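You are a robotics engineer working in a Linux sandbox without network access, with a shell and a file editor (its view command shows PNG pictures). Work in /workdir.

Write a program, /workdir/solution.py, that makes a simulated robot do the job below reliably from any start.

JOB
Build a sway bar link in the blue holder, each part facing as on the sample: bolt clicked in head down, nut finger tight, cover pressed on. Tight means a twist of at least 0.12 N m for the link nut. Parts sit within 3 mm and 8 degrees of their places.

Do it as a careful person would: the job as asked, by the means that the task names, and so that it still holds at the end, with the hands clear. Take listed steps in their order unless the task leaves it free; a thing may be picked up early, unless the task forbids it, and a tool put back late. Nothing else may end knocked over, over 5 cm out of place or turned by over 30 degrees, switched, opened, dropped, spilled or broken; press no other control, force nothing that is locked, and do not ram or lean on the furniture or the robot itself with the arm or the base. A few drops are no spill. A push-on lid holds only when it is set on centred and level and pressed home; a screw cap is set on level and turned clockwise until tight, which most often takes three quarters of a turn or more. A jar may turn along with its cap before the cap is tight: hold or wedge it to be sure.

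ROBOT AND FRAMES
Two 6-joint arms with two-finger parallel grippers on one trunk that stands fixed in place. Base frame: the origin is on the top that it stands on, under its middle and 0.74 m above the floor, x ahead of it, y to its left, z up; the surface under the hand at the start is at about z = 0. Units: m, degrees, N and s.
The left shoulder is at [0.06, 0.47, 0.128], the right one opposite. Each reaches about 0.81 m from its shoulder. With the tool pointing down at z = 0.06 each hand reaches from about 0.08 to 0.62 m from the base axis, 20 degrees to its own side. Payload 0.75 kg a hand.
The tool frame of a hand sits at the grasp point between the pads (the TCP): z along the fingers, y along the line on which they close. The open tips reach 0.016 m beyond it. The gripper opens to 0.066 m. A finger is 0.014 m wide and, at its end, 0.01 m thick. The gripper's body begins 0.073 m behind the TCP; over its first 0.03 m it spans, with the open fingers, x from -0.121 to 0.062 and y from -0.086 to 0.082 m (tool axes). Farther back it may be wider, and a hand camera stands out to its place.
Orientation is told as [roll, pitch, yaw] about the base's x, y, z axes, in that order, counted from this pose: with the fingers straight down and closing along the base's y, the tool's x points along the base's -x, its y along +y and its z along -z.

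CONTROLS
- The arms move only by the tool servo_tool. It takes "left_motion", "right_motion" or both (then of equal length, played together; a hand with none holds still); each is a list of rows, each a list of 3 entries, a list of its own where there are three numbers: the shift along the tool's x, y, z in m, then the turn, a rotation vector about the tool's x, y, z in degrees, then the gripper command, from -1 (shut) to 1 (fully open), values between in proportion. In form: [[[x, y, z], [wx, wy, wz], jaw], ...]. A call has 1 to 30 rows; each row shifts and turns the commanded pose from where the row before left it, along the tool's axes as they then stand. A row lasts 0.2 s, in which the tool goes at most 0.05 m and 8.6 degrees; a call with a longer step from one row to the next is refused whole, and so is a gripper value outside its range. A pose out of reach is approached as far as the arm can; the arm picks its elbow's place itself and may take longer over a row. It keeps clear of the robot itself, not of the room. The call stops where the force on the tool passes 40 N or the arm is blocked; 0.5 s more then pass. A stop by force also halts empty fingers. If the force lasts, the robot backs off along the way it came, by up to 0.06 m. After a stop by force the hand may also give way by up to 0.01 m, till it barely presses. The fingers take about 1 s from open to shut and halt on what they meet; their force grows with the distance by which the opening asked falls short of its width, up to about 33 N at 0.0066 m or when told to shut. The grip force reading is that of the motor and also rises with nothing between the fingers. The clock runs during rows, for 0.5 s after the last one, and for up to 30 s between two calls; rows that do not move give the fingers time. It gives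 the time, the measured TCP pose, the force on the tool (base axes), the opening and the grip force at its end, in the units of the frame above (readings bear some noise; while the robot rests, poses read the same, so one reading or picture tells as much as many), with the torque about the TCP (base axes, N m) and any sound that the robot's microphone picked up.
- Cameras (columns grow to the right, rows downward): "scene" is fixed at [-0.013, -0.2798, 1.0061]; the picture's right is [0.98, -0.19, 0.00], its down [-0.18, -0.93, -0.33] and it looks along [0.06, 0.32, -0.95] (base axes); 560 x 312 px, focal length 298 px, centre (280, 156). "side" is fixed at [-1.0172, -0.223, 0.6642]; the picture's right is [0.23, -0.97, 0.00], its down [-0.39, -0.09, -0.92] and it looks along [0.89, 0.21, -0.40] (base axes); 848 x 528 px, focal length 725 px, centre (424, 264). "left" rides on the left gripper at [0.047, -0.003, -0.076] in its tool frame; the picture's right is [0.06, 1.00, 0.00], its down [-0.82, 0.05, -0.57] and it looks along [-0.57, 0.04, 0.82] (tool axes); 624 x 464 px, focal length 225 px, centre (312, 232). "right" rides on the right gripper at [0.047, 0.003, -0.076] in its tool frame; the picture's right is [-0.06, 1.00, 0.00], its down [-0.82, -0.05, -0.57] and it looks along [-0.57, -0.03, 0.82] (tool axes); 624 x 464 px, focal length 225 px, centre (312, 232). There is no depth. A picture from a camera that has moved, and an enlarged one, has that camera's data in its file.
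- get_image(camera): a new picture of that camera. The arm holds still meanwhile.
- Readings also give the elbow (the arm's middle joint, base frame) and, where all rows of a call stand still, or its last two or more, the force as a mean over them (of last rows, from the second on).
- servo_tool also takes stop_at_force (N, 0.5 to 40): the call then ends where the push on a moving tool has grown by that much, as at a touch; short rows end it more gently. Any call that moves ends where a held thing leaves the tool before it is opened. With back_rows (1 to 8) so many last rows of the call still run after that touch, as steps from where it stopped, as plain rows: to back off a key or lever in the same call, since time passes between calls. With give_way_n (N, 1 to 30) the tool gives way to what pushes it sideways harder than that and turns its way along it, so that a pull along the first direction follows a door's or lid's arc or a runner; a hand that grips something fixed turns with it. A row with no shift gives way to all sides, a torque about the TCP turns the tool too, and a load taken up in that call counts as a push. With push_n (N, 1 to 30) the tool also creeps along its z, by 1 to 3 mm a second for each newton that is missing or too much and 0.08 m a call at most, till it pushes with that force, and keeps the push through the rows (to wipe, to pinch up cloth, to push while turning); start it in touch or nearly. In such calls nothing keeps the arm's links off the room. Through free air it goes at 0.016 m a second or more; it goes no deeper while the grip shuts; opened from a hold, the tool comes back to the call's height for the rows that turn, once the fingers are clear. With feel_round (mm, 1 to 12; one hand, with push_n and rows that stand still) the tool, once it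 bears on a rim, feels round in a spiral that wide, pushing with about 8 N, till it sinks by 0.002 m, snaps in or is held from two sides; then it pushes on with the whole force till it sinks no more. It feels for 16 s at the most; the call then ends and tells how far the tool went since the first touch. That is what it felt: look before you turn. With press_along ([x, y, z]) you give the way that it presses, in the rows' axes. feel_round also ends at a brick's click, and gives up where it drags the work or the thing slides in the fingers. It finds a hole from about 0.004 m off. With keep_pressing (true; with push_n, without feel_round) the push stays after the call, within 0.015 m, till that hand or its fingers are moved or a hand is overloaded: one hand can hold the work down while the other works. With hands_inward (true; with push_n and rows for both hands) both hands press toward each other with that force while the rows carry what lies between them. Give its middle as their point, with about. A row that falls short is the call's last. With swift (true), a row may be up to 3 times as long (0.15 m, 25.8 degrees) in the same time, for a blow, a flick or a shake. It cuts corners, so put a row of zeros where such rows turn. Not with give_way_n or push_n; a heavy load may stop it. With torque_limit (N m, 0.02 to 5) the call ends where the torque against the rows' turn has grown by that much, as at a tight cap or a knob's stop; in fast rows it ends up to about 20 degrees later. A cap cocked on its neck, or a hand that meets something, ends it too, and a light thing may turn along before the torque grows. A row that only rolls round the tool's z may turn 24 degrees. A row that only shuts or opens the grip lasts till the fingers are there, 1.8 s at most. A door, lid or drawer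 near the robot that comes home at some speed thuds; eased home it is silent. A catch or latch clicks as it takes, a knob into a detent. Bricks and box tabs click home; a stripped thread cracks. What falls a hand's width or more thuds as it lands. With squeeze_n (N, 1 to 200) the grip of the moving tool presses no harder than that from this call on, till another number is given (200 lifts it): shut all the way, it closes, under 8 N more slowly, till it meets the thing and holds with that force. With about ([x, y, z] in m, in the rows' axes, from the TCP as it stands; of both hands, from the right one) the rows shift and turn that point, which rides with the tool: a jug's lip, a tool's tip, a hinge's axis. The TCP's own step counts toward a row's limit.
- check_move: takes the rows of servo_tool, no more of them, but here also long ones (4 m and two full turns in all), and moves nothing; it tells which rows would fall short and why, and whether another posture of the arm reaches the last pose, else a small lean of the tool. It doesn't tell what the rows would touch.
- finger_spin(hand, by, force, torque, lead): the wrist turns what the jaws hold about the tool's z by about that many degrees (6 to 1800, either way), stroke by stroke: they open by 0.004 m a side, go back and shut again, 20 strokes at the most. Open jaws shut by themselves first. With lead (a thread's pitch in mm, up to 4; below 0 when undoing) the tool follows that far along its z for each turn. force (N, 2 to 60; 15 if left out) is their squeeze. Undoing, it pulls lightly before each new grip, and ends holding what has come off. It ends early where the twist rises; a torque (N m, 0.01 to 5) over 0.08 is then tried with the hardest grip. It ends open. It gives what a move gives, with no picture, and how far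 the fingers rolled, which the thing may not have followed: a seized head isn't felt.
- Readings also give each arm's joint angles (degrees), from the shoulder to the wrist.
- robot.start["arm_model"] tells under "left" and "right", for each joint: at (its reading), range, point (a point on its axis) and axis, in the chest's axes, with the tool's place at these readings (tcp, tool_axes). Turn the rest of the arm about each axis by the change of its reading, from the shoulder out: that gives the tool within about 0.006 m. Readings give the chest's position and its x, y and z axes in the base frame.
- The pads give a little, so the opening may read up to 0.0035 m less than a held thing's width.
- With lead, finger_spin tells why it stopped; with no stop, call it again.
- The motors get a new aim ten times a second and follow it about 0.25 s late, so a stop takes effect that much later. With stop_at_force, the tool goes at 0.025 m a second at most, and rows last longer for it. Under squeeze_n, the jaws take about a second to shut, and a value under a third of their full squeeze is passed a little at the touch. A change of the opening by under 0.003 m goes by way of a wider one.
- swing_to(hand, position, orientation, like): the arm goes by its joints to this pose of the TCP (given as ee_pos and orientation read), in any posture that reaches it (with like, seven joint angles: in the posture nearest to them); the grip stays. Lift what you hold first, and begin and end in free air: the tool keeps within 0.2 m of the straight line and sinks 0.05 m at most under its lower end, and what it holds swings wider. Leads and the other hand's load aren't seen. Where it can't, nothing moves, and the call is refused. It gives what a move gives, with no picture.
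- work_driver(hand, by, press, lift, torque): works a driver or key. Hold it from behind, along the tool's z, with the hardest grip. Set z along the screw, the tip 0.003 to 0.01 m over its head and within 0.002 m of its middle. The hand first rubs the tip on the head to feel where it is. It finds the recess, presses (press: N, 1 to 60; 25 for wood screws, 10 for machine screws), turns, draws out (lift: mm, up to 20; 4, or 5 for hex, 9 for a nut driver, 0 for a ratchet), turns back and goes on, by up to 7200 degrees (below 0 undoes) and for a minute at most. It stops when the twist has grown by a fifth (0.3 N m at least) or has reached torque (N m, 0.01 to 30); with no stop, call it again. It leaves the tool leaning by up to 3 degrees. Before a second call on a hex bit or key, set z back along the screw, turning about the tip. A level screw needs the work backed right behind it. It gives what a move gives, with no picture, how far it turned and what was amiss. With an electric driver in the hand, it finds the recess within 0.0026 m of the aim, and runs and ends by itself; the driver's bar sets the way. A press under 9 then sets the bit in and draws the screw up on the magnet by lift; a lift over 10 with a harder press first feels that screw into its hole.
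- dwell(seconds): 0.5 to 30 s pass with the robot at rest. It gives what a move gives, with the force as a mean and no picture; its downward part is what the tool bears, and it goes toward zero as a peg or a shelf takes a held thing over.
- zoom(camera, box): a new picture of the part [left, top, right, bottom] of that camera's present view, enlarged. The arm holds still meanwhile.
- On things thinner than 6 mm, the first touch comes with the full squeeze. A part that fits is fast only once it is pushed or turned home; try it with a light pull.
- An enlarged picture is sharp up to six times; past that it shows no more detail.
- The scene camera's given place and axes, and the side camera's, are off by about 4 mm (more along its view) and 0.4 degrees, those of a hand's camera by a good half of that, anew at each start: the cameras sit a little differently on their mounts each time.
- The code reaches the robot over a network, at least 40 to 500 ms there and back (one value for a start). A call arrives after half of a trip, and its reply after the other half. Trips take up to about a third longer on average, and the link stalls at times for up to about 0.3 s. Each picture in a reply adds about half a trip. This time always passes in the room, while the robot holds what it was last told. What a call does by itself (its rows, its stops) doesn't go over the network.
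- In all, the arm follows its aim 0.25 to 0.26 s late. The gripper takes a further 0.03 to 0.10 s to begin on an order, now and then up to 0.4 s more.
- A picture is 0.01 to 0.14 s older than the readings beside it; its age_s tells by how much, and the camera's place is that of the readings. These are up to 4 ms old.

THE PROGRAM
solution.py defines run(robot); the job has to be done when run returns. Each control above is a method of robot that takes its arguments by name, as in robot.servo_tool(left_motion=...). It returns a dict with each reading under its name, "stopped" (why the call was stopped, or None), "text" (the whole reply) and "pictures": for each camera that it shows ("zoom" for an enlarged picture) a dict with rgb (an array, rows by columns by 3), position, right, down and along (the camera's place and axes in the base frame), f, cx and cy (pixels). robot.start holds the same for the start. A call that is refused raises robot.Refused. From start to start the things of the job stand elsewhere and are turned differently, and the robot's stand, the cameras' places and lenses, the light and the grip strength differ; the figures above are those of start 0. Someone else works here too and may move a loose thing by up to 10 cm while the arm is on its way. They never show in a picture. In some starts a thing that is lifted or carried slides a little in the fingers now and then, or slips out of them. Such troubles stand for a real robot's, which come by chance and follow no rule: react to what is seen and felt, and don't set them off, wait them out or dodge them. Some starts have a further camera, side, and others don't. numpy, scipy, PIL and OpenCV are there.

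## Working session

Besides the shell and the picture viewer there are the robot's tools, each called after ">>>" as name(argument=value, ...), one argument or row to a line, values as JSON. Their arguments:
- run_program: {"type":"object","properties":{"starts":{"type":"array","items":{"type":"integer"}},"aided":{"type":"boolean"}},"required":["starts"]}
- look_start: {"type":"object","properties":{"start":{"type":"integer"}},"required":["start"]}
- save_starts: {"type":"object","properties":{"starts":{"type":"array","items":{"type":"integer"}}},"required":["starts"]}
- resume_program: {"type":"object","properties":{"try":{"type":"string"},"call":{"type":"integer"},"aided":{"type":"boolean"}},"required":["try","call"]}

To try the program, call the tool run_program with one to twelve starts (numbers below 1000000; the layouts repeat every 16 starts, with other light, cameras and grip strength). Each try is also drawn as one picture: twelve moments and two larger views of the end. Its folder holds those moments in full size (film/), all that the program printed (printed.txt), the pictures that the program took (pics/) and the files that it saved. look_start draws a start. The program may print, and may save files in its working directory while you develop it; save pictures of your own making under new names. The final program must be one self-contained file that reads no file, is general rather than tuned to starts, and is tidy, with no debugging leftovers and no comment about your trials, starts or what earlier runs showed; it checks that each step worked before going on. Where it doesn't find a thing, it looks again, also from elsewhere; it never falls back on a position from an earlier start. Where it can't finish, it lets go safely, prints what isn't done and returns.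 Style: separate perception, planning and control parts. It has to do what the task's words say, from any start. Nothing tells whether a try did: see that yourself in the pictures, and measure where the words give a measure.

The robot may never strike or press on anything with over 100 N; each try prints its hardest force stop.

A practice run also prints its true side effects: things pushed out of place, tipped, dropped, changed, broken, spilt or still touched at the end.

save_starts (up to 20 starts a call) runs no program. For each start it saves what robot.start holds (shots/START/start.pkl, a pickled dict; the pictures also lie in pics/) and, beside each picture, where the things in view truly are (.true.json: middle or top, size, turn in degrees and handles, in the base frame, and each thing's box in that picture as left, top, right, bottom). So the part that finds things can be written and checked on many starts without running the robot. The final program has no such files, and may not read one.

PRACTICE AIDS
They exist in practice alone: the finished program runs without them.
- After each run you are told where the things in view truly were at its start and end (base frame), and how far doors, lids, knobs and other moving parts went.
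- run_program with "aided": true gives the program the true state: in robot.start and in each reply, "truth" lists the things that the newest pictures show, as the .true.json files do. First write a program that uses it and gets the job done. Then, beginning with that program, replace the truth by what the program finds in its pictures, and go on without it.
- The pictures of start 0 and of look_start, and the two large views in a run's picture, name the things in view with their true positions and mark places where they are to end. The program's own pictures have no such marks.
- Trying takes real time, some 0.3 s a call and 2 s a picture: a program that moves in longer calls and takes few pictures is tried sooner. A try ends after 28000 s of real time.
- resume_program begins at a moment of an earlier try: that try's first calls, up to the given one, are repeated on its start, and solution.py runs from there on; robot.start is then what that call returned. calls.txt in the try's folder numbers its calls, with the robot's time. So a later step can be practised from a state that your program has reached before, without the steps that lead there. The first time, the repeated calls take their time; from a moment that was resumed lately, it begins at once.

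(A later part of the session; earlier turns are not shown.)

```bash
cd /workdir/src; cat l_rig.py m_skills.py n_build.py
```

```text
# ======================================================================
# Control: moving about and looking
# ======================================================================

WORK_AREA = np.array([(x, y, z) for x in (-0.15, 0.40) for y in (-0.42, 0.42) for z in (0, 0.05)]
                     + [(x, y, 0.2) for x in (-0.12, 0.38) for y in (-0.2, 0.2)])
SEARCH_PLACES = [(-0.02, 0.17), (0.2, 0.3), (0.22, 0.08), (0.22, -0.1), (0.2, -0.3), (-0.02, -0.2)]
FAR_LOOKS = [(0, 0, 0.28), (80, 0, 0.23), (-80, 0, 0.23), (0, -20, 0.24), (0, 30, 0.22)]
NEAR_LOOKS = [(-50, 0, 0.2), (60, 0, 0.12)]


class Rig:
    """The robot with what it knows: it moves its hands clear of things, and looks."""

    def __init__(self, robot):
        self.link = Link(robot)
        self.calibration = Calibration(robot.start)
        self.hands = {side: Hand(self.link, side, self.calibration) for side in SIDES}
        self.eyes = Eyes(self.link, self.calibration, self.hands)
        self.scene = Scene(self.calibration)
        self.planner = Planner(self.scene, self.hands)

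    def travel(self, hand, goal, berth=20 * MM, but=()):
        self.park(self.hands[other_side(hand.side)])
        hand.follow(self.planner.route(hand, goal, berth, but))

    def park(self, hand):
        if norm(hand.pose.p - PARKED[hand.side].p) > 0.05:
            hand.follow(self.planner.route(hand, PARKED[hand.side]))
            hand.anchor()

    def draw_back(self):
        """Take both hands up and out of the scene camera's view, before anything is known of the table."""
        for side, hand in self.hands.items():
            tucked = joints_for(side, Pose(grip_axes(hand.q[0]), flat(SHOULDER[side]) + 0.33 * heading(hand.q[0]) + 0.3 * UP))
            hand.follow([hand.true_joints, tucked, joints_for(side, PARKED[side])])
            hand.anchor()

    def hiders(self, hand=None, but=()):
        """Tests for what the parts and the hand's load hide."""
        things = [(part.kind.shape, part.pose) for part in self.scene.stack + self.scene.parts if part not in but]
        if hand and hand.load and hand.load not in but:
            things.append((hand.load.kind.shape, hand.pose * hand.load.pose))
        return [hidden_by(*thing) for thing in things]

    def look_at(self, point, pitch, distance, turn=0.0):
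        """Bring a hand's camera to see a point from close by, and return that hand."""
        def cost(side):
            return norm(flat(point - SHOULDER[side])) + 0.3 * self.planner.idle(side) + bool(self.hands[side].load)
        for side in sorted(SIDES, key=cost):
            pose = self.planner.lookout(side, point, turn, pitch, distance, 15 * MM)
            if pose:
                hand = self.hands[side]
                if not hand.load:
                    hand.set_opening(FULL_WIDTH)
                self.travel(hand, pose, 15 * MM)
                return hand
        raise Stuck("neither hand's camera can be brought to the place")

    def sight_fingertips(self, hand):
        """Learn how the camera sits on the hand."""
        shape = fingertips(FULL_WIDTH)
        view = self.eyes.at(hand.side, corners(shape, hand.pose), 12 * MM)
        view.blind[:] = False
        tool = self.calibration.tool(hand.side, view.q)
        fit = locate(view, shape, tool, spread(8 * MM, 0.05 * DEG, 0.5 * DEG, view.pose.axis), 8 * MM,
                     shakes=depth_shakes(view, tool, 0.015))
        note('tips', hand.side, round(fit.score, 2))
        return fit.score > 0.4 and self.calibration.learn(view, fit)

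    def sight_fixture(self, hand, name):
        """Learn from a fixture where the hand truly is."""
        shape, pose = FIXTURES[name], self.scene.fixture(name)
        doubt = self.calibration.doubt(self.eyes.lens(hand.side), name)
        view = self.eyes.at(hand.side, corners(shape, pose), 2.5 * doubt + 4 * MM)
        view.blind |= silhouette(view, POLE, Pose())
        hiders = self.hiders(hand, [part for part in self.scene.parts if part.peg]) if doubt < 3 * MM else ()
        fit = fit_fixture(view, shape, self.scene.stocked(name), pose, doubt, hiders)
        taken = fit.score > 0.35 and self.calibration.learn(view, fit, name)
        note('fixture', hand.side, name, 'doubt %.1f score %.2f' % (doubt / MM, fit.score), taken, self.calibration.last[0], self.calibration.last[1] * np.repeat([1000, 1 / DEG], 3))
        return taken

    def sight_from(self, hand, names, turn, pitch, distance):
        """Sight the nearest of some fixtures that the hand can get a look at in this way."""
        shoulder = SHOULDER[hand.side]
        for name in sorted(self.scene.fixtures & names, key=lambda name: norm(self.scene.fixture(name).p - shoulder)):
            pose = self.planner.lookout(hand.side, self.scene.fixture(name).p, turn * DEG, pitch * DEG, distance, 20 * MM)
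            if pose:
                self.travel(hand, pose)
                return self.sight_fixture(hand, name)
        return False

    def calibrate(self, hand):
        for looks in (FAR_LOOKS, FAR_LOOKS[:1] + FAR_LOOKS[:0:-1]):
            self.sight_fingertips(hand)
            boards = self.scene.fixtures - {"holder"} or {"holder"}
            taken = sum(self.sight_from(hand, boards, *look) for look in looks)
            self.sight_fingertips(hand)
            if taken >= 3:
                for look in NEAR_LOOKS:
                    self.sight_from(hand, {"holder"}, *look)
                return
            self.calibration.unlearn([s for s in self.calibration.sightings if s.source == hand.side])
        raise Stuck(f"the {hand.side} hand cannot tell where it is")

    def overview(self):
        for hand in self.hands.values():
            self.park(hand)
        return self.eyes.mosaic("scene", WORK_AREA, 0.75 * MM)

    def get_bearings(self):
        """Find the fixtures, learn from them where the hands truly are, and find the parts."""
        view = self.overview()
        self.scene.note_layout(view)
        if not self.scene.fixtures:
            raise Stuck("neither the holder nor a parts board is seen")
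        for hand in self.hands.values():
            self.calibrate(hand)
        self.scene.note_layout(self.calibration.adopt(view))
        self.scene.note_parts(view)
        self.search(layout=True)
        if "holder" not in self.scene.fixtures:
            raise Stuck("the holder is not found")

    def search(self, layout=False):
        """Look with the hands' cameras for the parts that are still missing, or for the rest of the layout too."""
        for x, y in SEARCH_PLACES:
            kinds = [kind for kind in KINDS if self.scene.lacks(kind)]
            if kinds or layout and self.scene.unknown():
                note('search', self.scene.unknown(), x, y)
                hand = self.look_at(np.array([x, y, 0]), -10 * DEG, 0.25 if layout else 0.2)
                around = [(x + dx, y + dy, 0) for dx in (-0.17, 0.17) for dy in (-0.17, 0.17)]
                view = self.eyes.mosaic(hand.side, np.array(around), 0.7 * MM)
                if layout:
                    self.scene.note_layout(view)
                self.scene.note_parts(view, kinds)

    def survey(self):
        """Bring what is known of the table up to date."""
        view = self.overview()
        self.scene.follow_boards(view)
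        self.scene.note_layout(view)
        self.scene.note_parts(view)
        self.search()


# ======================================================================
# Control: taking parts and setting them down
# ======================================================================

FOUND, SURE = 0.3, 0.45


class Handling:
    """Picks parts up, keeps track of them in the hand, and sets them down."""

    def __init__(self, rig):
        self.rig, self.scene, self.eyes, self.planner = rig, rig.scene, rig.eyes, rig.planner

    def missed(self, part):
        part.misses += 1
        part.examined = part.peg is not None
        if part.peg is None or part.misses > 2:
            self.scene.forget(part)
            self.scene.mirages.append((part.kind, part.pose.p))
        return Stuck(f"a {part.kind.name} is not where it was seen")

    def examine(self, part):
        """Tell from close by how a loose part lies."""
        hand = self.rig.look_at(part.pose.p, 10 * DEG, 0.04 + part.kind.half, 50 * DEG * part.misses)
        view = self.eyes.at(hand.side, corners(part.kind.shape, part.pose), 15 * MM)
        fit = self.scene.study(view, part)
        note('examined', part.kind.name, part.pose.p * 1000, part.pose.axis, '->', fit.pose.p * 1000, fit.pose.axis, [(round(f.score, 2), round(angle_between(f.pose.axis, UP) / DEG)) for f in best_fit.all])
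        if fit.score < FOUND:
            raise self.missed(part)
        part.pose, part.doubt, part.examined = fit.pose, 1.5 * MM, True

    def refit(self, hand, grasp, reach):
        """Fit the part of a grasp in an enlarged picture, near where it is believed to be."""
        part = grasp.part
        kind = part.kind
        shape, target = (BOLT_END, part.pose * BOLT_TIP) if kind is BOLT else (kind.shape, part.pose)
        view = self.eyes.at(hand.side, corners(shape, target), reach + 3 * MM)
        prior = spread((5 * MM, 5 * MM, 1.5 * MM), (1 if kind is BOLT else 4) * DEG, 20 * DEG, target.axis)
        fit = best_of(locate(view, shape, start, prior, reach, keep=2) for start in spins(shape, target))
        pose = fit.pose * target.inv * part.pose
        note('refit', kind.name, round(fit.score, 2), pose.minus(part.pose) * np.repeat([1000, 1 / DEG], 3), pose.p * 1000)
        if fit.score < FOUND:
            raise self.missed(part)
        if kind is NUT:
            grasp.R = rot_z(wrap(pose.minus(part.pose)[5], 60 * DEG)) @ grasp.R
        part.pose = pose

    def take(self, grasp):
        hand, part = self.rig.hands[grasp.side], grasp.part
        note('TAKE', part.kind.name, part.peg, grasp.side, 'cost %.1f clearance %.0f bite %.1f' % (grasp.cost, grasp.clearance / MM, grasp.bite / MM), 'axis', grasp.R[:, 2])
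        hand.set_opening(grasp.opening)
        self.rig.travel(hand, grasp.backed(HOVER))
        self.refit(hand, grasp, 8 * MM)
        above = grasp.bite + 4 * MM + min(part.kind.half - grasp.along, 12 * MM)
        hand.slide(grasp.backed(above))
        self.refit(hand, grasp, 3 * MM)
        hand.settle(grasp.backed(above), grasp.pinch, 1.2 * MM)
        hand.slide(grasp.tool)
        hand.settle(grasp.tool, grasp.pinch, 0.8 * MM, 0.8 * MM)
        hand.open(0, rest=4)
        note('gripped', round(hand.width * 1000, 1), hand.pose.inv(grasp.tool.p) * 1000)
        if not -4 * MM < hand.width - part.kind.width < 3.5 * MM:
            hand.open(grasp.opening)
            raise self.missed(part)
        hand.load = Part(part.kind, hand.pose.inv * part.pose, 0.0)
        hand.load.pose.p[1] = 0
        self.scene.forget(part)
        hand.slide(hand.pose.moved(35 * MM * UP))
        self.check_load(hand)

    def check_load(self, hand):
        """Find how the load lies in the fingers; returns by what angle it has turned there."""
        load, kind = hand.load, hand.load.kind
        if hand.width < kind.width - 5 * MM:
            hand.load = None
            raise Stuck(f"the {kind.name} has slipped out of the fingers")
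        before = load.pose
        fit, tool = self.sight_bolt(hand) if kind is BOLT else self.sight_load(hand)
        new = tool.inv * fit.pose
        note('load', round(fit.score, 2), new.minus(before) * np.repeat([1000, 1 / DEG], 3), new.p * 1000, new.axis / DEG)
        if fit.score < FOUND:
            raise Stuck(f"the {kind.name} is not seen in the fingers")
        load.pose = new
        return min(angle_between(new.axis, axis) for axis in (before.axis, -before.axis)[:1 + kind.two_ended])

    def sight_load(self, hand):
        load, kind = hand.load, hand.load.kind
        hiders = [hidden_by(BOLT.shape, part.pose) for part in self.scene.stack[:1]]
        view = self.eyes.at(hand.side, corners(kind.shape, hand.pose * load.pose), 6 * MM)
        fit = fit_held(view, kind.shape, hand.pose * load.pose, hiders)
        if fit.score < SURE:
            note('   unsure', round(fit.score, 2))
            pivot = hand.pose * Pose(None, (PAD_X, 0, min(load.pose.p[2], TIP_Z - 4 * MM)))
            swivelled = fit_swivelled(view, kind, hand.pose * load.pose, pivot, hiders)
            fit = swivelled if swivelled.score > fit.score + 0.05 else fit
        return fit, hand.pose

    def sight_bolt(self, hand):
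        load = hand.load
        view = self.eyes.at(hand.side, corners(BOLT_END, hand.pose * load.pose * BOLT_TIP), 6 * MM)
        fit = fit_held(view, BOLT_END, hand.pose * load.pose * BOLT_TIP)
        if fit.score > FOUND:
            note('   end', round(fit.score, 2), hand.pose.inv(fit.pose.p) * 1000)
            held = Pose(load.pose.R, hand.pose.inv(fit.pose.p)) * BOLT_TIP.inv
            for reach in (8 * MM, 30 * MM):
                view = self.eyes.at(hand.side, (hand.pose * held)([(0, 0, -0.079)]), 12 * MM + reach)
                fit = fit_head(view, hand.pose * held, reach)
                if fit.score > FOUND:
                    break
        return fit, hand.pose

    def let_go(self, hand):
        hand.open(hand.width + 12 * MM)
        hand.load = None

    def set_down(self, hand, step):
        tool, load = self.planner.setting(hand, step), hand.load
        note('SET DOWN', tool.p * 1000, 'axis', tool.axis, 'tilt', step.tilt(tool * load.pose) / DEG)
        self.rig.travel(hand, tool.moved(0.035 * UP), 12 * MM)
        hand.slide(tool.moved(3 * MM * UP))
        hand.settle(tool, load.pose.p, 3 * MM, 1 * MM)
        pose = hand.pose * load.pose
        self.let_go(hand)
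        self.scene.parts.append(Part(load.kind, pose, 5 * MM))
        hand.slide(hand.pose.moved(0.04 * UP))

    def fetch(self, step):
        """Take a part for a step, turning it over first if need be; returns the hand's offer of it."""
        for _ in range(12):
            hand = next((hand for hand in self.rig.hands.values() if hand.load), None)
            part = self.planner.choose(step)
            if hand:
                offer = self.planner.offer(hand.side, hand.load, step)
                if offer:
                    return hand, offer
                self.set_down(hand, step)
            elif part is None:
                raise Stuck(f"no {step.kind.name} is found")
            elif not part.examined:
                self.examine(part)
            else:
                grasp = self.planner.direct_grasp(part, step) or self.planner.turning_grasp(part, step)
                if grasp is None:
                    part.misses, part.examined = part.misses + 1, False
                    raise Stuck(f"neither hand can get at a {part.kind.name}")
                self.take(grasp)
        raise Stuck(f"the {step.kind.name} could not be turned the right way up")


# ======================================================================
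# Control: building the link
# ======================================================================

SEEK = [0.35 * MM * np.sqrt(max(k - 2, 0)) * heading(2.4 * k) for k in range(14)]
STROKE, TIGHT = 300 * DEG, 0.2


class Builder:
    """Puts the parts on the link."""

    def __init__(self, rig):
        self.rig, self.scene, self.eyes, self.planner = rig, rig.scene, rig.eyes, rig.planner
        self.handling, self.tight = Handling(rig), False

    def sight_tip(self, hand, offer):
        """Aim an offer at the top of the link as the hand's own camera sees it."""
        self.rig.travel(hand, self.planner.tip_lookout(hand, offer, self.eyes.lens(hand.side)), 10 * MM)
        self.handling.check_load(hand)
        shape, pose = offer.step.target(offer.place)
        view = self.eyes.at(hand.side, corners(shape, pose), 8 * MM)
        hiders = self.rig.hiders(hand, [part for part in self.scene.stack if part.kind is (NUT if shape is NUT.shape else BOLT)])
        prior = spread((3 * MM, 3 * MM, 1.5 * MM), 1 * DEG, 20 * DEG)
        fit = best_of(locate(view, shape, start, prior, 7 * MM, hiders) for start in spins(shape, pose))
        note('tip', round(fit.score, 2), fit.count, (fit.pose.p - pose.p) * 1000)
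        if fit.score < FOUND:
            raise Stuck("the top of the link is not seen")
        offer.place = fit.pose((offer.step.entry - pose.p[2]) * UP)

    def sight_pocket(self, hand, offer):
        """Aim an offer at the holder's pocket as the hand's own camera sees it."""
        self.rig.travel(hand, offer.tool(12 * MM), 8 * MM)
        self.rig.sight_fixture(hand, "holder")
        self.handling.check_load(hand)
        holder = self.scene.fixture("holder")
        offer.seat, offer.place = offer.step.seat(holder), holder.p + offer.step.entry * UP

    def depth(self, hand, offer):
        return offer.place[2] - hand.pose(offer.mouth)[2]

    def hover(self, hand, offer, shift=0.0):
        """Hold the load just over its entry, where the shoulder alone will lower it in."""
        for looks in range(4):
            goal = hand.raised(offer.tool().moved(shift), 4 * MM, offer.mouth)
            if norm(goal(offer.mouth) - hand.pose(offer.mouth)) > 6 * MM:
                hand.slide(hand.raised(goal, 3 * MM, offer.mouth))
            if not hand.settle(goal, offer.mouth, (0.65 if looks else 0.4) * MM, (2 if looks else 1.5) * MM) and looks:
                return
            self.keep_hold(hand)

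    def keep_hold(self, hand):
        if self.handling.check_load(hand) > 8 * DEG:
            raise Stuck(f"the {hand.load.kind.name} has turned in the fingers")

    def enter(self, hand, offer, is_in, presses):
        """Lower the load until it has gone in; where it bears on the rim, lift it and try again."""
        for shift in SEEK:
            self.hover(hand, offer, shift)
            hand.sink(6 * MM - self.depth(hand, offer), offer.mouth)
            note('sunk', (hand.pose(offer.mouth) - offer.place) * 1000)
            for press in presses:
                if self.depth(hand, offer) > 2 * MM and not is_in():
                    hand.sink(press * MM, offer.mouth)
                    note('pressed', press, (hand.pose(offer.mouth) - offer.place) * 1000, hand.force)
            if is_in():
                return
            hand.sink(-4 * MM - self.depth(hand, offer), offer.mouth)
            self.keep_hold(hand)
        raise Stuck(f"the {offer.step.kind.name} does not go in")

    def hand_over(self, hand, step):
        """From here on the load belongs to the link."""
        pose = hand.pose * hand.load.pose if step.kind is NUT else step.seat(self.scene.fixture("holder"))
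        self.scene.stack.append(Part(step.kind, pose, 0.0))
        hand.load = None

    def release(self, hand, offer, height):
        self.hand_over(hand, offer.step)
        hand.relax()
        self.handling.let_go(hand)
        hand.slide(offer.tool(height))

    def click_in(self, hand, offer, presses):
        heard = len(self.rig.link.sounds)
        self.enter(hand, offer, lambda: self.rig.link.latched(heard), presses)

    def seat_bolt(self, hand, offer):
        self.sight_pocket(hand, offer)
        self.click_in(hand, offer, (7, 10, 13))
        self.release(hand, offer, 25 * MM)

    def thread_on(self, hand, offer):
        self.sight_tip(hand, offer)
        deepest = self.planner.deepest(hand, offer)
        self.enter(hand, offer, lambda: self.depth(hand, offer) > 7 * MM, (6, 7, 9))
        self.keep_hold(hand)
        while deepest - self.depth(hand, offer) > 4 * MM:
            depth = self.depth(hand, offer)
            hand.slide(offer.tool(-min(deepest, depth + 25 * MM)), free=False)
            note('down', (hand.pose(offer.mouth) - offer.place) * 1000)
            if self.depth(hand, offer) < depth + 2 * MM:
                break
        self.release(hand, offer, 8 * MM)

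    def start_nut(self, hand, offer):
        """Set the nut on, turn it back till the thread seats, and then forward."""
        self.sight_tip(hand, offer)
        self.enter(hand, offer, lambda: self.depth(hand, offer) > 1.6 * MM, ())
        hand.roll(-STROKE / 2)
        note('rolled back', (hand.pose(offer.mouth) - offer.place) * 1000)
        self.hand_over(hand, offer.step)
        self.run_down(hand)

    def stroke(self, hand, nut):
        """Turn the gripped nut for as far as the wrist goes, slowly near its seat; returns whether it got tight."""
        held, left = hand.pose.inv * nut.pose, STROKE / 2 - hand.aim[5]
        lead = THREAD_PITCH * left / (2 * np.pi)
        hand.sink(lead + 2 * MM, held.p)
        tight = hand.twist(left, 0.005 if nut.pose.p[2] - lead < NUT_HEIGHT + 2.5 * MM else 0.015, TIGHT)
        note('stroke', tight, hand.q[5] / DEG, ((hand.pose * held).p - nut.pose.p) * 1000, (hand.pose * held).p * 1000, hand.torque, hand.width)
        nut.pose = hand.pose * held
        return tight

    def sight_nut(self, hand, nut, reach):
        view = self.eyes.at(hand.side, corners(NUT.shape, nut.pose), reach + 3 * MM)
        level = Pose(rot_z(nut.pose.yaw), nut.pose.p)
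        bolt = [hidden_by(BOLT_END, Pose(None, flat(level.p) + (BOLT_TOP - BOLT_END.high[2]) * UP))]
        prior = spread((4 * MM, 4 * MM, 2 * MM), 2 * DEG, 20 * DEG)
        fit = best_of(locate(view, NUT.shape, start, prior, reach, bolt, keep=2) for start in spins(NUT.shape, level))
        note('nut', round(fit.score, 2), fit.pose.minus(level) * np.repeat([1000, 1 / DEG], 3), fit.pose.p * 1000, tr('link nut'))
        if fit.score < FOUND:
            raise Stuck("the nut is not seen on the bolt")
        nut.pose = Pose(rot_z(fit.pose.yaw), fit.pose.p)

    def grip_nut(self, hand, nut):
        """With the open fingers around the nut, wind the wrist back and shut them on two of its flats."""
        def grasp():
            yaw = waist_toward(hand.side, nut.pose.p) + STROKE / 2 - 15 * DEG + hand.calibration.slip(hand.side)[5] * -1
            return Pose(grip_axes(yaw + wrap(nut.pose.yaw + 30 * DEG - yaw, 60 * DEG)), nut.pose.p + (TIP_Z - 2 * MM) * UP)
        hand.roll(hand.read_joints(grasp())[5])
        self.sight_nut(hand, nut, 3 * MM)
        hand.settle(grasp(), (0, 0, TIP_Z), 0.5 * MM, 0.8 * MM)
        hand.open(0, rest=3)
        note('gripped', round(hand.width * 1000, 1), hand.q[5] / DEG)
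        if abs(hand.width - NUT.width) > 2.5 * MM:
            raise Stuck("the fingers do not get hold of the nut")

    def run_down(self, hand):
        """Turn the nut that the fingers grip, stroke by stroke, until it is tight on its seat."""
        nut = self.scene.stack[-1]
        for _ in range(14):
            tight = self.stroke(hand, nut)
            if tight and nut.pose.p[2] > NUT_HEIGHT + 4 * MM:
                hand.twist(-60 * DEG, 0.005, 2 * TIGHT)
                nut.pose, tight = nut.pose * Pose(rot_z(60 * DEG)), False
            hand.relax()
            hand.open(NUT.width + 11 * MM)
            if tight:
                self.tight = True
                return hand.rise(BOLT_TOP + 8 * MM - hand.pose(TIP_Z * UP)[2])
            self.grip_nut(hand, nut)
        raise Stuck("the nut does not get tight")

    def press_cover(self, hand, offer):
        self.sight_tip(hand, offer)
        self.click_in(hand, offer, (6, 9, 13, 18))
        hand.sink(6 * MM, offer.mouth)
        self.release(hand, offer, 14 * MM)

    def mount(self, step):
        hand, offer = self.handling.fetch(step)
        note('OFFER', hand.side, 'cost %.1f' % offer.cost, joints_for(hand.side, offer.tool()) / DEG)
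        checkpoint(self.rig, 'held ' + step.kind.name)  #D
        {BOLT: self.seat_bolt, NUT: self.start_nut, COVER: self.press_cover}.get(step.kind, self.thread_on)(hand, offer)
```

```bash
cd /workdir/src; cat i_scene.py d_models.py f_eyes.py; cat ../dev/xlib.py ../dev/mk.sh ../dev/y4.py
```

```text
# ======================================================================
# Perception: what is known of the things on the table
# ======================================================================

class Part:
    def __init__(self, kind, pose, doubt, peg=None):
        self.kind, self.pose, self.doubt, self.peg = kind, pose, doubt, peg
        self.examined, self.misses = peg is not None, 0

    @property
    def balls(self):
        return part_balls(self.kind, self.pose)

    def blocks(self):
        if self.kind is BOLT:
            return [Block(self.pose, (5 * MM, BOLT.half), self.doubt, "bolt"),
                    Block(self.pose * Pose(None, (0, 0, 3.2 * MM - BOLT.half)), (9.3 * MM, 3.2 * MM), self.doubt, "head")]
        return [Block(self.pose, (self.kind.radius, self.kind.half), self.doubt, self.kind.name)]


class Scene:
    """The fixtures, the parts that wait, the parts that are mounted, and whatever else is in the way."""

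    def __init__(self, calibration):
        self.calibration = calibration
        self.fixtures, self.emptied = set(), set()
        self.sample, self.clutter = None, []
        self.table = np.zeros(PLAN.shape[:2], bool)
        self.parts, self.stack, self.mirages = [], [], []

    def fixture(self, name):
        return self.calibration.landmark(name)

    def stocked(self, name):
        """The shape of a fixture with the rings that are still on its pegs."""
        rings = [Placed(kind.shape, place) for k, (kind, place) in enumerate(PEGGED[name])
                 if kind is not BOLT and (name, k) not in self.emptied]
        return Shape(FIXTURES[name].solids + rings, FIXTURES[name].pockets)

    def waiting(self, kind):
        return [part for part in self.parts if part.kind is kind]

    def lacks(self, kind):
        return len(self.waiting(kind)) + sum(part.kind is kind for part in self.stack) < kind.count

    def floor(self, point):
        """The height of the table or plate under a point."""
        for name in self.fixtures:
            if (np.abs(self.fixture(name).inv(point)[:2]) < FIXTURES[name].high[:2]).all():
                return 8 * MM if name == "holder" else 9 * MM
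        return 0.0

    def on_table(self, point, margin=0.0):
        cell = np.round((point[:2] - PLAN[0, 0]) / CELL).astype(int)
        low, high = cell - int(margin / CELL), cell + int(margin / CELL) + 1
        return (low >= 0).all() and (high <= self.table.shape).all() and self.table[low[0]:high[0], low[1]:high[1]].all()

    def fixed_blocks(self):
        blocks = ROBOT_BLOCKS + OUTSKIRTS + [Block(pose, half, 2 * MM, "clutter") for pose, half in self.clutter]
        if self.sample is not None:
            blocks += [column(self.sample, 0.058, 0, 0.022, 0, "sample"), column(self.sample, 0.018, 0, 0.19, 6 * MM, "sample")]
        for name in self.fixtures:
            pose, half = self.fixture(name), FIXTURES[name].high[:2]
            blocks.append(Block(pose, np.r_[half, self.floor(pose.p)], 0, name))
            blocks += [column(pose(np.array([x, y, 0]) * MM), r * MM, 0, top * MM, 0, "peg") for x, y, r, top in STUDS[name]]
        return blocks

    def blocks(self, but=()):
        return [TABLE] + self.fixed_blocks() + [b for part in self.parts + self.stack if part not in but for b in part.blocks()]

    def masks(self, view):
        """The view's colours, with the robot's own fixed parts blanked out."""
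        view.blind |= silhouette(view, POLE, Pose())
        for shoulder in SHOULDER.values():
            view.blind |= silhouette(view, ARM_FOOT, Pose(None, flat(shoulder)))
        return colour_masks(view)

    def note_fixtures(self, view):
        masks = self.masks(view)
        fits = find_boards(view, masks) if not self.fixtures >= {"bolt board", "nut board"} else {}
        if "holder" not in self.fixtures:
            fits["holder"] = find_holder(view, masks)
        for name, fit in fits.items():
            if fit and fit.score > 0.33 and name not in self.fixtures:
                self.calibration.place_landmark(name, fit.pose)
                if self.calibration.learn(view, fit, name):
                    self.fixtures.add(name)

    def follow_boards(self, view):
        """Find the boards again if they have been moved."""
        masks = self.masks(view)
        for name in self.fixtures - {"holder"}:
            shape, pose = self.stocked(name), self.fixture(name)
            score = fit_edges(view, shape, pose, spread(1.5 * MM, 0.3 * DEG), (2.5, 1.5, 1.2)).score
            if score < 0.4:
                slabs = [slab * Pose(rot_z(turn)) for slab in find_slabs(view, masks) for turn in (0, np.pi)]
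                fits = [fit_flat(view, shape, slab) for slab in slabs if norm(slab.p - pose.p) < 0.13]
                fit = best_of(fits) if fits else Fit(view, pose)
                note('board', name, score, fit.score, fit.pose.p - pose.p)
                if fit.score > max(0.45, score + 0.15):
                    self.calibration.place_landmark(name, fit.pose)
                    self.calibration.learn(view, fit, name)

    def note_surroundings(self, view):
        masks = self.masks(view)
        seen = cv2.findNonZero((self.table | find_table(view, masks)).astype(np.uint8))
        if seen is not None:
            self.table = cv2.fillConvexPoly(np.zeros(self.table.shape, np.uint8), cv2.convexHull(seen), 1) > 0
        sample = find_sample(view, masks, [self.fixture(name) for name in self.fixtures - {"holder"}])
        if sample is not None and (self.sample is None or view.source == "scene"):
            self.sample = sample
        for pose, half in find_clutter(view, masks, self.table):
            known = [box for box in self.clutter if norm(box[0].p - pose.p) < 0.03]
            if self.floor(pose.p) == 0 and all(norm(half) > 0.9 * norm(box[1]) for box in known):
                self.clutter = [box for box in self.clutter if not any(box is k for k in known)] + [(pose, half)]

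    def expect_pegged_parts(self):
        """Put the parts that are still on their pegs where their boards are now believed to be."""
        misses = {part.peg: part.misses for part in self.parts}
        self.parts = [part for part in self.parts if part.peg is None]
        for name in self.fixtures:
            for k, (kind, place) in enumerate(PEGGED[name]):
                if (name, k) not in self.emptied:
                    self.parts.append(Part(kind, self.fixture(name) * place, 1.5 * MM, (name, k)))
                    self.parts[-1].misses = misses.get((name, k), 0)

    def note_layout(self, view):
        self.note_fixtures(view)
        self.note_surroundings(view)
        self.expect_pegged_parts()

    def unknown(self):
        """The names of the things that have not been found."""
        return ([name for name in FIXTURES if name not in self.fixtures] + ["sample"] * (self.sample is None)
                + [kind.name for kind in KINDS if self.lacks(kind)])

    def forget(self, part):
        self.parts.remove(part)
        self.emptied.add(part.peg)

    def note_parts(self, view, kinds=KINDS):
        """Bring the list of waiting parts up to date with a view."""
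        masks = self.masks(view)
        background = masks["table"] | masks["wood"] | masks["blue"]
        taken = np.zeros_like(view.blind) if self.sample is None else silhouette(view, SAMPLE_BULK, Pose(None, self.sample))
        for part in self.stack:
            taken |= silhouette(view, part.kind.shape, part.pose)
        taken = cv2.dilate(taken.astype(np.uint8), disc(3)) > 0
        for kind in kinds:
            plain = kind in (BUSHING, COVER, SPACER)
            for part in self.waiting(kind) if plain else []:
                outline = silhouette(view, kind.shape, part.pose)
                if outline.any() and view.shows(part.pose.p, 8) and background[outline].mean() > 0.8:
                    self.forget(part)
            if plain or self.lacks(kind):
                self.note_kind(view, masks[kind.colour] & ~taken, kind)

    def likely_poses(self, view, kind, pixel, way):
        pegs = [self.fixture(name) * place for name in self.fixtures for own, place in PEGGED[name] if own is kind]
        pegs = [pose for pose in pegs if norm(view.at_height(pixel, pose.p[2]) - pose.p) < 5 * MM]
        return pegs + resting_poses(view, kind, pixel, self.floor, way)

    def study(self, view, part):
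        """Fit a part in a close view, whichever way it lies."""
        kind, expected = part.kind, view.pixels(part.pose.p)
        hiders = [hidden_by(other.kind.shape, other.pose) for other in self.parts
                  if other is not part and norm(other.pose.p - part.pose.p) < 0.06]
        found = blobs(view, colour_masks(view)[kind.colour], kind)
        pixel, way = min(found, key=lambda blob: norm(blob[0] - expected), default=(expected, None))
        poses = self.likely_poses(view, kind, pixel, way) + slide_to_edges(view, kind.shape, part.pose, 8 * MM, hiders)
        return best_fit(view, kind, poses, hiders, height=6 * MM)

    def guesses(self, view, mask, kind):
        """Rough poses for each spot of a view that may be a part, with a test of how well a fitted pose matches it."""
        def match(pose):
            return colour_match(view, mask, kind.shape, pose)
        for pixel, way in blobs(view, mask, kind):
            poses = self.likely_poses(view, kind, pixel, way)
            if max(map(match, poses[:2])) > 0.25:
                yield poses, match
        for pixel, contrast in dark_bores(view) if kind is SPACER else []:
            top = view.at_height(pixel, 2 * kind.half + self.floor(view.at_height(pixel, 2 * kind.half + 4 * MM)))
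            yield [Pose(None, top - kind.half * UP)], lambda pose, contrast=contrast: 0.4 + contrast

    def explains(self, view, kind, point):
        """Whether a known part lies on the line of sight to a point."""
        return any(norm(np.cross(part.pose.p - point, unit(point - view.pose.p))) < (5 if part.kind is kind else 10) * MM
                   for part in self.parts)

    def note_kind(self, view, mask, kind):
        solid, found = [block for block in self.fixed_blocks() if block.name not in FIXTURES], []
        for poses, match in self.guesses(view, mask, kind):
            if self.on_table(poses[0].p) and not self.explains(view, kind, poses[0].p):
                fit = best_fit(view, kind, poses, height=2 * MM)
                note('   seen', kind.name, fit.pose.p * 1000, fit.pose.axis, round(fit.score, 2), round(match(fit.pose), 2))
                free = min(block.distance(fit.pose.p) for block in solid) > 0
                if free and fit.score > 0.25 and match(fit.pose) > 0.4 and fit.score + match(fit.pose) > 0.85:
                    doubted = any(own is kind and norm(place - fit.pose.p) < 0.015 for own, place in self.mirages)
                    found.append((fit.score + match(fit.pose) - doubted, fit.pose))
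        for _, pose in sorted(found, key=lambda x: -x[0])[:kind.count]:
            twin = [part for part in self.waiting(kind) if norm(part.pose.p - pose.p) < 0.8 * kind.width]
            if not any(norm(part.pose.p - pose.p) < 4 * MM for part in twin):
                for part in twin:
                    self.forget(part)
                if kind is not SPACER or self.lacks(kind):
                    self.parts.append(Part(kind, pose, 3 * MM))


# ======================================================================
# Perception: the things of the job (sizes in mm, z along each part's axis)
# ======================================================================

def bore(radius, low, high):
    pocket = post(radius, low, high)
    pocket.solid = cv2.dilate(pocket.solid.astype(np.uint8), np.ones((5, 5))).astype(bool)
    return pocket


def peg(at, top):
    return Lathe([(0, 9), (7.5, 9), (7.5, 19), (4, 19), (4, top), (0, top)], at)


WASHER_SHAPE = Shape([Lathe([(5.46, -3.56), (12.6, -3.56), (16.62, 0.53), (16.62, 3.52), (15.34, 3.52), (12.29, -1.55),
                             (5.46, -1.55)])])
BUSHING_SHAPE = Shape([Lathe([(6.61, -10.34), (10.58, -10.34), (13.12, -6.19), (14.05, -2.64), (14.05, 4.81), (13.27, 5.75),
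                              (9.01, 5.75), (9.01, 9.8), (8.56, 10.3), (6.34, 10.3), (5.27, 8.31), (5.27, -8.31)],
                             crease=48 * DEG)])
SPACER_SHAPE = Shape([Lathe([(5.39, -27.5), (7.56, -27.5), (8.02, -26.9), (8.02, 26.9), (7.56, 27.5), (5.39, 27.5)])])
COVER_SHAPE = Shape([Lathe([(10.8, -8.6), (13.23, -8.6), (13.23, 7.12), (11.7, 8.6), (0, 8.6), (0, 6), (10.8, 6)])])
NUT_SHAPE = Shape([Prism(hexagon(17.08), -4, 4)], [bore(5.37, -4, 4)])
BOLT_SHAPE = Shape([Prism(hexagon(16.2), -82, -76.5), Prism(hexagon(16.2), -76.5, -75.6, hexagon(13.8)),
                    Lathe([(0, -75.6), (4.75, -75.6), (4.75, 53.4), (4.9, 53.5), (4.9, 80.73), (3.92, 82), (0, 82)])])
BOLT_END = Shape([Lathe([(0, -16.6), (4.9, -16.6), (4.9, 10.73), (3.92, 12), (0, 12)])])
BOLT_HEAD = Shape(BOLT_SHAPE.solids[:2] + [post(4.75, -75.6, -45)])
BOLT_TIP = Pose(None, (0, 0, 0.07))
HOLDER = Shape([Prism(rectangle(69.4, 109.4), 0, 7.7), post(12, 8, 29)]
               + [post(7, 8, 9.3, (0, y)) for y in (-42, 42)]
               + [Prism(hexagon(10, (0, y), 0), 9.3, 14) for y in (-42, 42)],
               [Prism(hexagon(17.1, turn=0), 23, 29, skin=-0.05 * MM)])
BOARD = Shape([Prism(rectangle(140, 210), 0, 9)])
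BOLT_CUP = Shape([Lathe([(10, 9), (14, 9), (14, 34), (10, 34)], (-30, 65))])
BOLT_BOARD = Shape(BOARD.solids + BOLT_CUP.solids + [peg((-30, 0), 33), peg((35, -65), 25)])
NUT_BOARD = Shape(BOARD.solids + [peg((-30, 0), 25), post(8, 9, 11.5, (35, -65))])


class Kind:
    """A kind of part: its shape and colour, and the (tilt in degrees, height in mm) at which it can lie."""

    def __init__(self, name, shape, colour, count, width, rests, two_ended=False):
        self.name, self.shape, self.colour, self.count = name, shape, colour, count
        self.width, self.rests, self.two_ended = width * MM, rests, two_ended
        self.radius, self.half = max(shape.high[:2]), shape.high[2]


WASHER = Kind("washer", WASHER_SHAPE, "gold", 4, 32, [(0, 3.5), (180, 3.3)])
BUSHING = Kind("bushing", BUSHING_SHAPE, "red", 4, 27, [(0, 10), (180, 10), (90, 13.5), (65, 13), (30, 14), (125, 14)])
SPACER = Kind("spacer", SPACER_SHAPE, "black", 1, 15, [(0, 27.5), (90, 7.5)], two_ended=True)
COVER = Kind("cover", COVER_SHAPE, "yellow", 1, 25, [(0, 8.5), (180, 8.3), (90, 12.5)])
NUT = Kind("nut", NUT_SHAPE, "steel", 1, 17, [(0, 4), (90, 8.5)], two_ended=True)
BOLT = Kind("bolt", BOLT_SHAPE, "steel", 1, 10, [(91, 6.5)])
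KINDS = (BUSHING, COVER, SPACER, WASHER, NUT, BOLT)
FLIPPED = rot_y(np.pi)
FIXTURES = {"holder": HOLDER, "bolt board": BOLT_BOARD, "nut board": NUT_BOARD}
SHARED_PEGS = [(BUSHING, Pose(FLIPPED, (0.035, 0.065, 0.0293))), (WASHER, Pose(None, (0.035, 0, 0.0225))),
               (WASHER, Pose(FLIPPED, (-0.03, -0.065, 0.0176)))]
PEGGED = {"bolt board": SHARED_PEGS + [(BOLT, Pose(None, (-0.03, 0.065, 0.091)))],
          "nut board": SHARED_PEGS + [(NUT, Pose(None, (-0.03, 0.065, 0.023)))], "holder": []}
STUDS = {"holder": [(0, 0, 12, 29), (0, 42, 7, 14), (0, -42, 7, 14)],
         "bolt board": [(-30, 65, 14, 34), (35, 65, 6, 33), (35, 0, 6, 26), (-30, -65, 6, 26), (-30, 0, 7, 33), (35, -65, 7, 25)],
         "nut board": [(-30, 65, 6, 26), (35, 65, 6, 33), (35, 0, 6, 26), (-30, -65, 6, 26), (-30, 0, 7, 25), (35, -65, 8, 12)]}
SAMPLE = Shape([Prism(rectangle(78, 78), 0, 20), Placed(COVER_SHAPE, Pose(None, (0, 0, 0.1795)))])
SAMPLE_BULK = Shape([post(58, 0, 22), post(20, 22, 192)])
POLE = Shape([Prism(hexagon(38), 95, 600, hexagon(38, (-184, 0))), post(52, 0, 50), post(42, 50, 85), post(30, 85, 112)])
ARM_FOOT = Shape([post(112, 0, 20), post(66, 20, 200), Prism(np.array(rectangle(140, 104)) - (135, 0), 0, 72)])
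TIP_X, TIP_Z = 2.4 * MM, 16.7 * MM


def fingertips(width):
    """The outline that the hand's camera shows of its two fingertips, in the tool's frame."""
    outline = np.array([(12.9, 8.9, -5.3), (7.6, 1.85, 16.7), (7.6, 0, 16.7), (-2.8, 0, 16.7), (-8.1, 1.55, -5.3)])
    return Shape([Wire((outline + [0, width / MM / 2, 0]) * [1, sign, 1]) for sign in (-1, 1)])


def fingers(width):
    """A shape that holds both fingers, in the tool's frame."""
    def section(sign, x_low, x_high, y_low, y_high):
        corners = [(x_high, y_low), (x_high, y_high), (x_low, y_high), (x_low, y_low)]
        return [(x, sign * (y + width / MM / 2)) for x, y in corners][::sign]
    return Shape([Prism(section(sign, -25.5, 30.5, 5.8, 34), -73, 17.2, section(sign, -3.2, 8.0, -0.4, 2.4))
                  for sign in (-1, 1)])


# ======================================================================
# Perception: taking pictures
# ======================================================================

def corners(shape, pose):
    return pose(np.array(np.meshgrid(*zip(shape.low, shape.high))).reshape(3, -1).T)


class Eyes:
    """Takes pictures and gives them their cameras' true poses."""

    def __init__(self, link, calibration, hands):
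        self.link, self.calibration, self.hands = link, calibration, hands
        self.lenses = {name: View(link.start["pictures"][name], name) for name in (*SIDES, "scene")}

    def lens(self, camera):
        """The camera's whole view as it is placed now, for telling what it would show."""
        view = self.lenses[camera]
        view.q = self.hands[camera].q if camera in SIDES else None
        view.pose = self.calibration.camera(view)
        return self.masked(view)

    def masked(self, view):
        if view.source in SIDES:
            tool, mask = self.calibration.tool(view.source, view.q), np.zeros(view.blind.shape, np.uint8)
            for finger in fingers(self.hands[view.source].width).solids:
                outline = view.pixels(tool([a + share * (b - a) for a, b in finger.lines[:4] for share in (0.1, 1)]))
                cv2.fillConvexPoly(mask, cv2.convexHull(outline.astype(np.int32)), 1)
            view.blind = cv2.dilate(mask, np.ones((5, 5))) > 0
        return view

    def taken(self, picture, camera):
        """The view of a new picture, which also tells where its arm has come to rest."""
        view = self.calibration.adopt(View(picture, camera))
        if camera in SIDES:
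            self.hands[camera].q = view.q
        return self.masked(view)

    def whole(self, camera):
        return self.taken(self.link("get_image", camera=camera)["pictures"][camera], camera)

    def enlarged(self, camera, box):
        return self.taken(self.link("zoom", camera=camera, box=[int(round(x)) for x in box])["pictures"]["zoom"], camera)

    def at(self, camera, points, margin):
        """An enlarged picture that holds the points, with a margin (m) around them."""
        lens = self.lens(camera)
        uv = np.clip(lens.pixels(points), 0, lens.size)
        extent = np.ptp(uv, axis=0) + 2 * margin / lens.pixel_size(np.mean(points, axis=0))
        half = np.clip((extent / lens.size).max(), 1 / 6, 1) * lens.size / 2
        middle = np.clip((uv.min(0) + uv.max(0)) / 2, half, lens.size - half)
        return self.enlarged(camera, np.r_[middle - half, middle + half])

    def mosaic(self, camera, points, detail):
        """Enlarged pictures, joined to one that holds the points at so many m a pixel."""
        lens = self.whole(camera)
        gain = float(np.clip(lens.pixel_size(np.mean(points, axis=0)) / detail, 1, 6))
        uv = np.clip(lens.pixels(points), 0, lens.size)
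        low, high, tile = np.floor(uv.min(0)), np.ceil(uv.max(0)), np.round(lens.size / gain)
        wanted = np.zeros(lens.size[::-1], np.uint8)
        cv2.fillConvexPoly(wanted, cv2.convexHull(uv.astype(np.int32)), 1)
        canvas = np.zeros((*np.round((high - low) * gain).astype(int)[::-1], 3), np.uint8)
        filled, centre = np.zeros(canvas.shape[:2], bool), (lens.centre - low) * gain
        for top in np.arange(low[1], high[1] - 2, tile[1] - 1):
            used = np.flatnonzero(wanted[int(top):int(top + tile[1])].any(0))
            for left in np.arange(used[0], used[-1] - 2, tile[0] - 1):
                corner = np.minimum((left, top), lens.size - tile)
                view = self.enlarged(camera, np.r_[corner, corner + tile])
                scale = lens.f * gain / view.f
                warp = np.c_[np.eye(2) * scale, centre - 0.5 - scale * (view.centre - 0.5)]
                covered = cv2.warpAffine(np.ones(view.blind.shape, np.float32), warp, canvas.shape[1::-1]) > 0.99
                (u0, v0), (u1, v1) = corner.astype(int), (corner + tile).astype(int)
                exposure = lens.rgb[v0:v1, u0:u1].mean((0, 1)) / np.maximum(view.rgb.mean((0, 1)), 1)
                even = np.clip(view.rgb * exposure, 0, 255).astype(np.uint8)
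                canvas[covered] = cv2.warpAffine(even, warp, canvas.shape[1::-1])[covered]
                filled |= covered
        told = lens.told
        view = View(dict(rgb=canvas, f=lens.f * gain, cx=centre[0], cy=centre[1], position=told.p,
                         right=told.R[:, 0], down=told.R[:, 1], along=told.R[:, 2]), camera)
        self.masked(self.calibration.adopt(view)).blind |= ~filled
        return view


import time,pickle,os,sys,traceback,io
np.set_printoptions(precision=2,suppress=True,linewidth=200)
class Log:
    def __init__(s,robot): s.r=robot;s.L=[];s.start=robot.start;s.Refused=robot.Refused;s.n=0;s.tag=None;s.truth=robot.start.get('truth');s.clock=0
    def __getattr__(s,n):
        def f(**k):
            t=time.time();s.n+=1
            try: r=getattr(s.r,n)(**k)
            except s.Refused as e: note('REFUSED',n,e);raise
            e={kk:v for kk,v in r.items() if kk!='pictures'}
            e['cams']={c:{kk:v for kk,v in p.items() if kk!='rgb'} for c,p in r.get('pictures',{}).items()}
            for c,p in r.get('pictures',{}).items(): cv2.imwrite('im_%04d.png'%s.n,p['rgb'][:,:,::-1])
            if r.get('truth'): s.truth=r['truth']
            s.clock=r.get('clock',s.clock)
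            s.L.append(dict(n=s.n,fn=n,args=k,r=e,wall=time.time()-t,t0=t,tag=s.tag))
            return r
        return f
    def save(s): pickle.dump(s.L,open('log.pkl','wb'))
LOG=None
def note(*a):
    with open('notes.txt','a') as f: print('[%d]'%(LOG.n if LOG else 0),*a,file=f)
def _named(): return {k:v for k,v in globals().items() if isinstance(v,(Kind,Shape,type)) and (not isinstance(v,type) or v.__module__==__name__)}
class _P(pickle.Pickler):
    def persistent_id(s,o):
        if o is LOG: return 'LOG'
        if isinstance(o,(Kind,Shape,type)):
            for k,v in _named().items():
                if v is o: return k
class _U(pickle.Unpickler):
    def persistent_load(s,k): return globals()[k]
def checkpoint(obj,tag=''):
    def slim(v): v.blurred={}
    for v in getattr(obj,'rig',obj).eyes.lenses.values(): slim(v)
    with open('ck_%04d.pkl'%LOG.n,'wb') as f: _P(f).dump(obj)
    note('CHECKPOINT',tag,'t=%.0f'%LOG.clock);LOG.save()
def restore(run,n):
    if LOG: LOG.n=n
    return _U(open('/workdir/runs/%s/ck_%04d.pkl'%(run,n),'rb')).load()
def run(robot):
    global LOG
    LOG=L=Log(robot);pickle.dump(robot.start,open('start.pkl','wb'))
    try: main(L)
    except Exception: note(traceback.format_exc());print(traceback.format_exc()[-500:])
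    finally: L.save()
def tr(name,near=None):
    return [(t['centre'],t.get('tilt'),t.get('foot_top_z'),t['yaw']) for t in LOG.truth or [] if name in t['name'] and (near is None or norm(flat(np.array(t['centre'])-near))<0.03)]
def refoot(rig,foot):
    c=rig.calibration;c.footing={'left':np.zeros(3),'right':np.r_[foot,0]*MM}
    c.told_mount['right'].p[:2]=(0.047,0.0029)
    for s in c.sightings:
        if s.source=='right': s.q=joints_for('right',s.told*c.told_mount['right'].inv)
    c.solve();c.solve();h=rig.hands['right']
    h.q=joints_for('right',tool_at('right',h.q).moved(c.footing['right']));h.aim=joints_for('right',tool_at('right',h.aim).moved(c.footing['right']))
    for p,st in zip(rig.scene.stack,STEPS): p.pose=st.seat(rig.scene.fixture('holder'))
    rig.scene.expect_pegged_parts()
def quiet():
    global note
    old=note
    def note(*a):
        if a[0] not in ('   nudge',): old(*a)
def brief(r): return ' | '.join(l for l in r['text'].splitlines() if not re.match(r'(left|right)_|chest|clock|(left|right) joints',l))[:700]
#!/bin/bash
cd /workdir/dev; (echo "import os;os.environ['OPENBLAS_NUM_THREADS']='1'"; cat ../src/*.py xlib.py $@) > ../solution.py; python3 -m pyflakes ../solution.py 2>/dev/null | grep -v 'imported but' ; python3 -c "import ast;ast.parse(open('../solution.py').read())"
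def main(robot):
    quiet();rig=Rig(robot);rig.get_bearings();sc=rig.scene
    note({k:sc.fixture(k).p*1000 for k in sc.fixtures},rig.calibration.footing['right']*1000,sc.sample)
    checkpoint(rig,'bearings')
```

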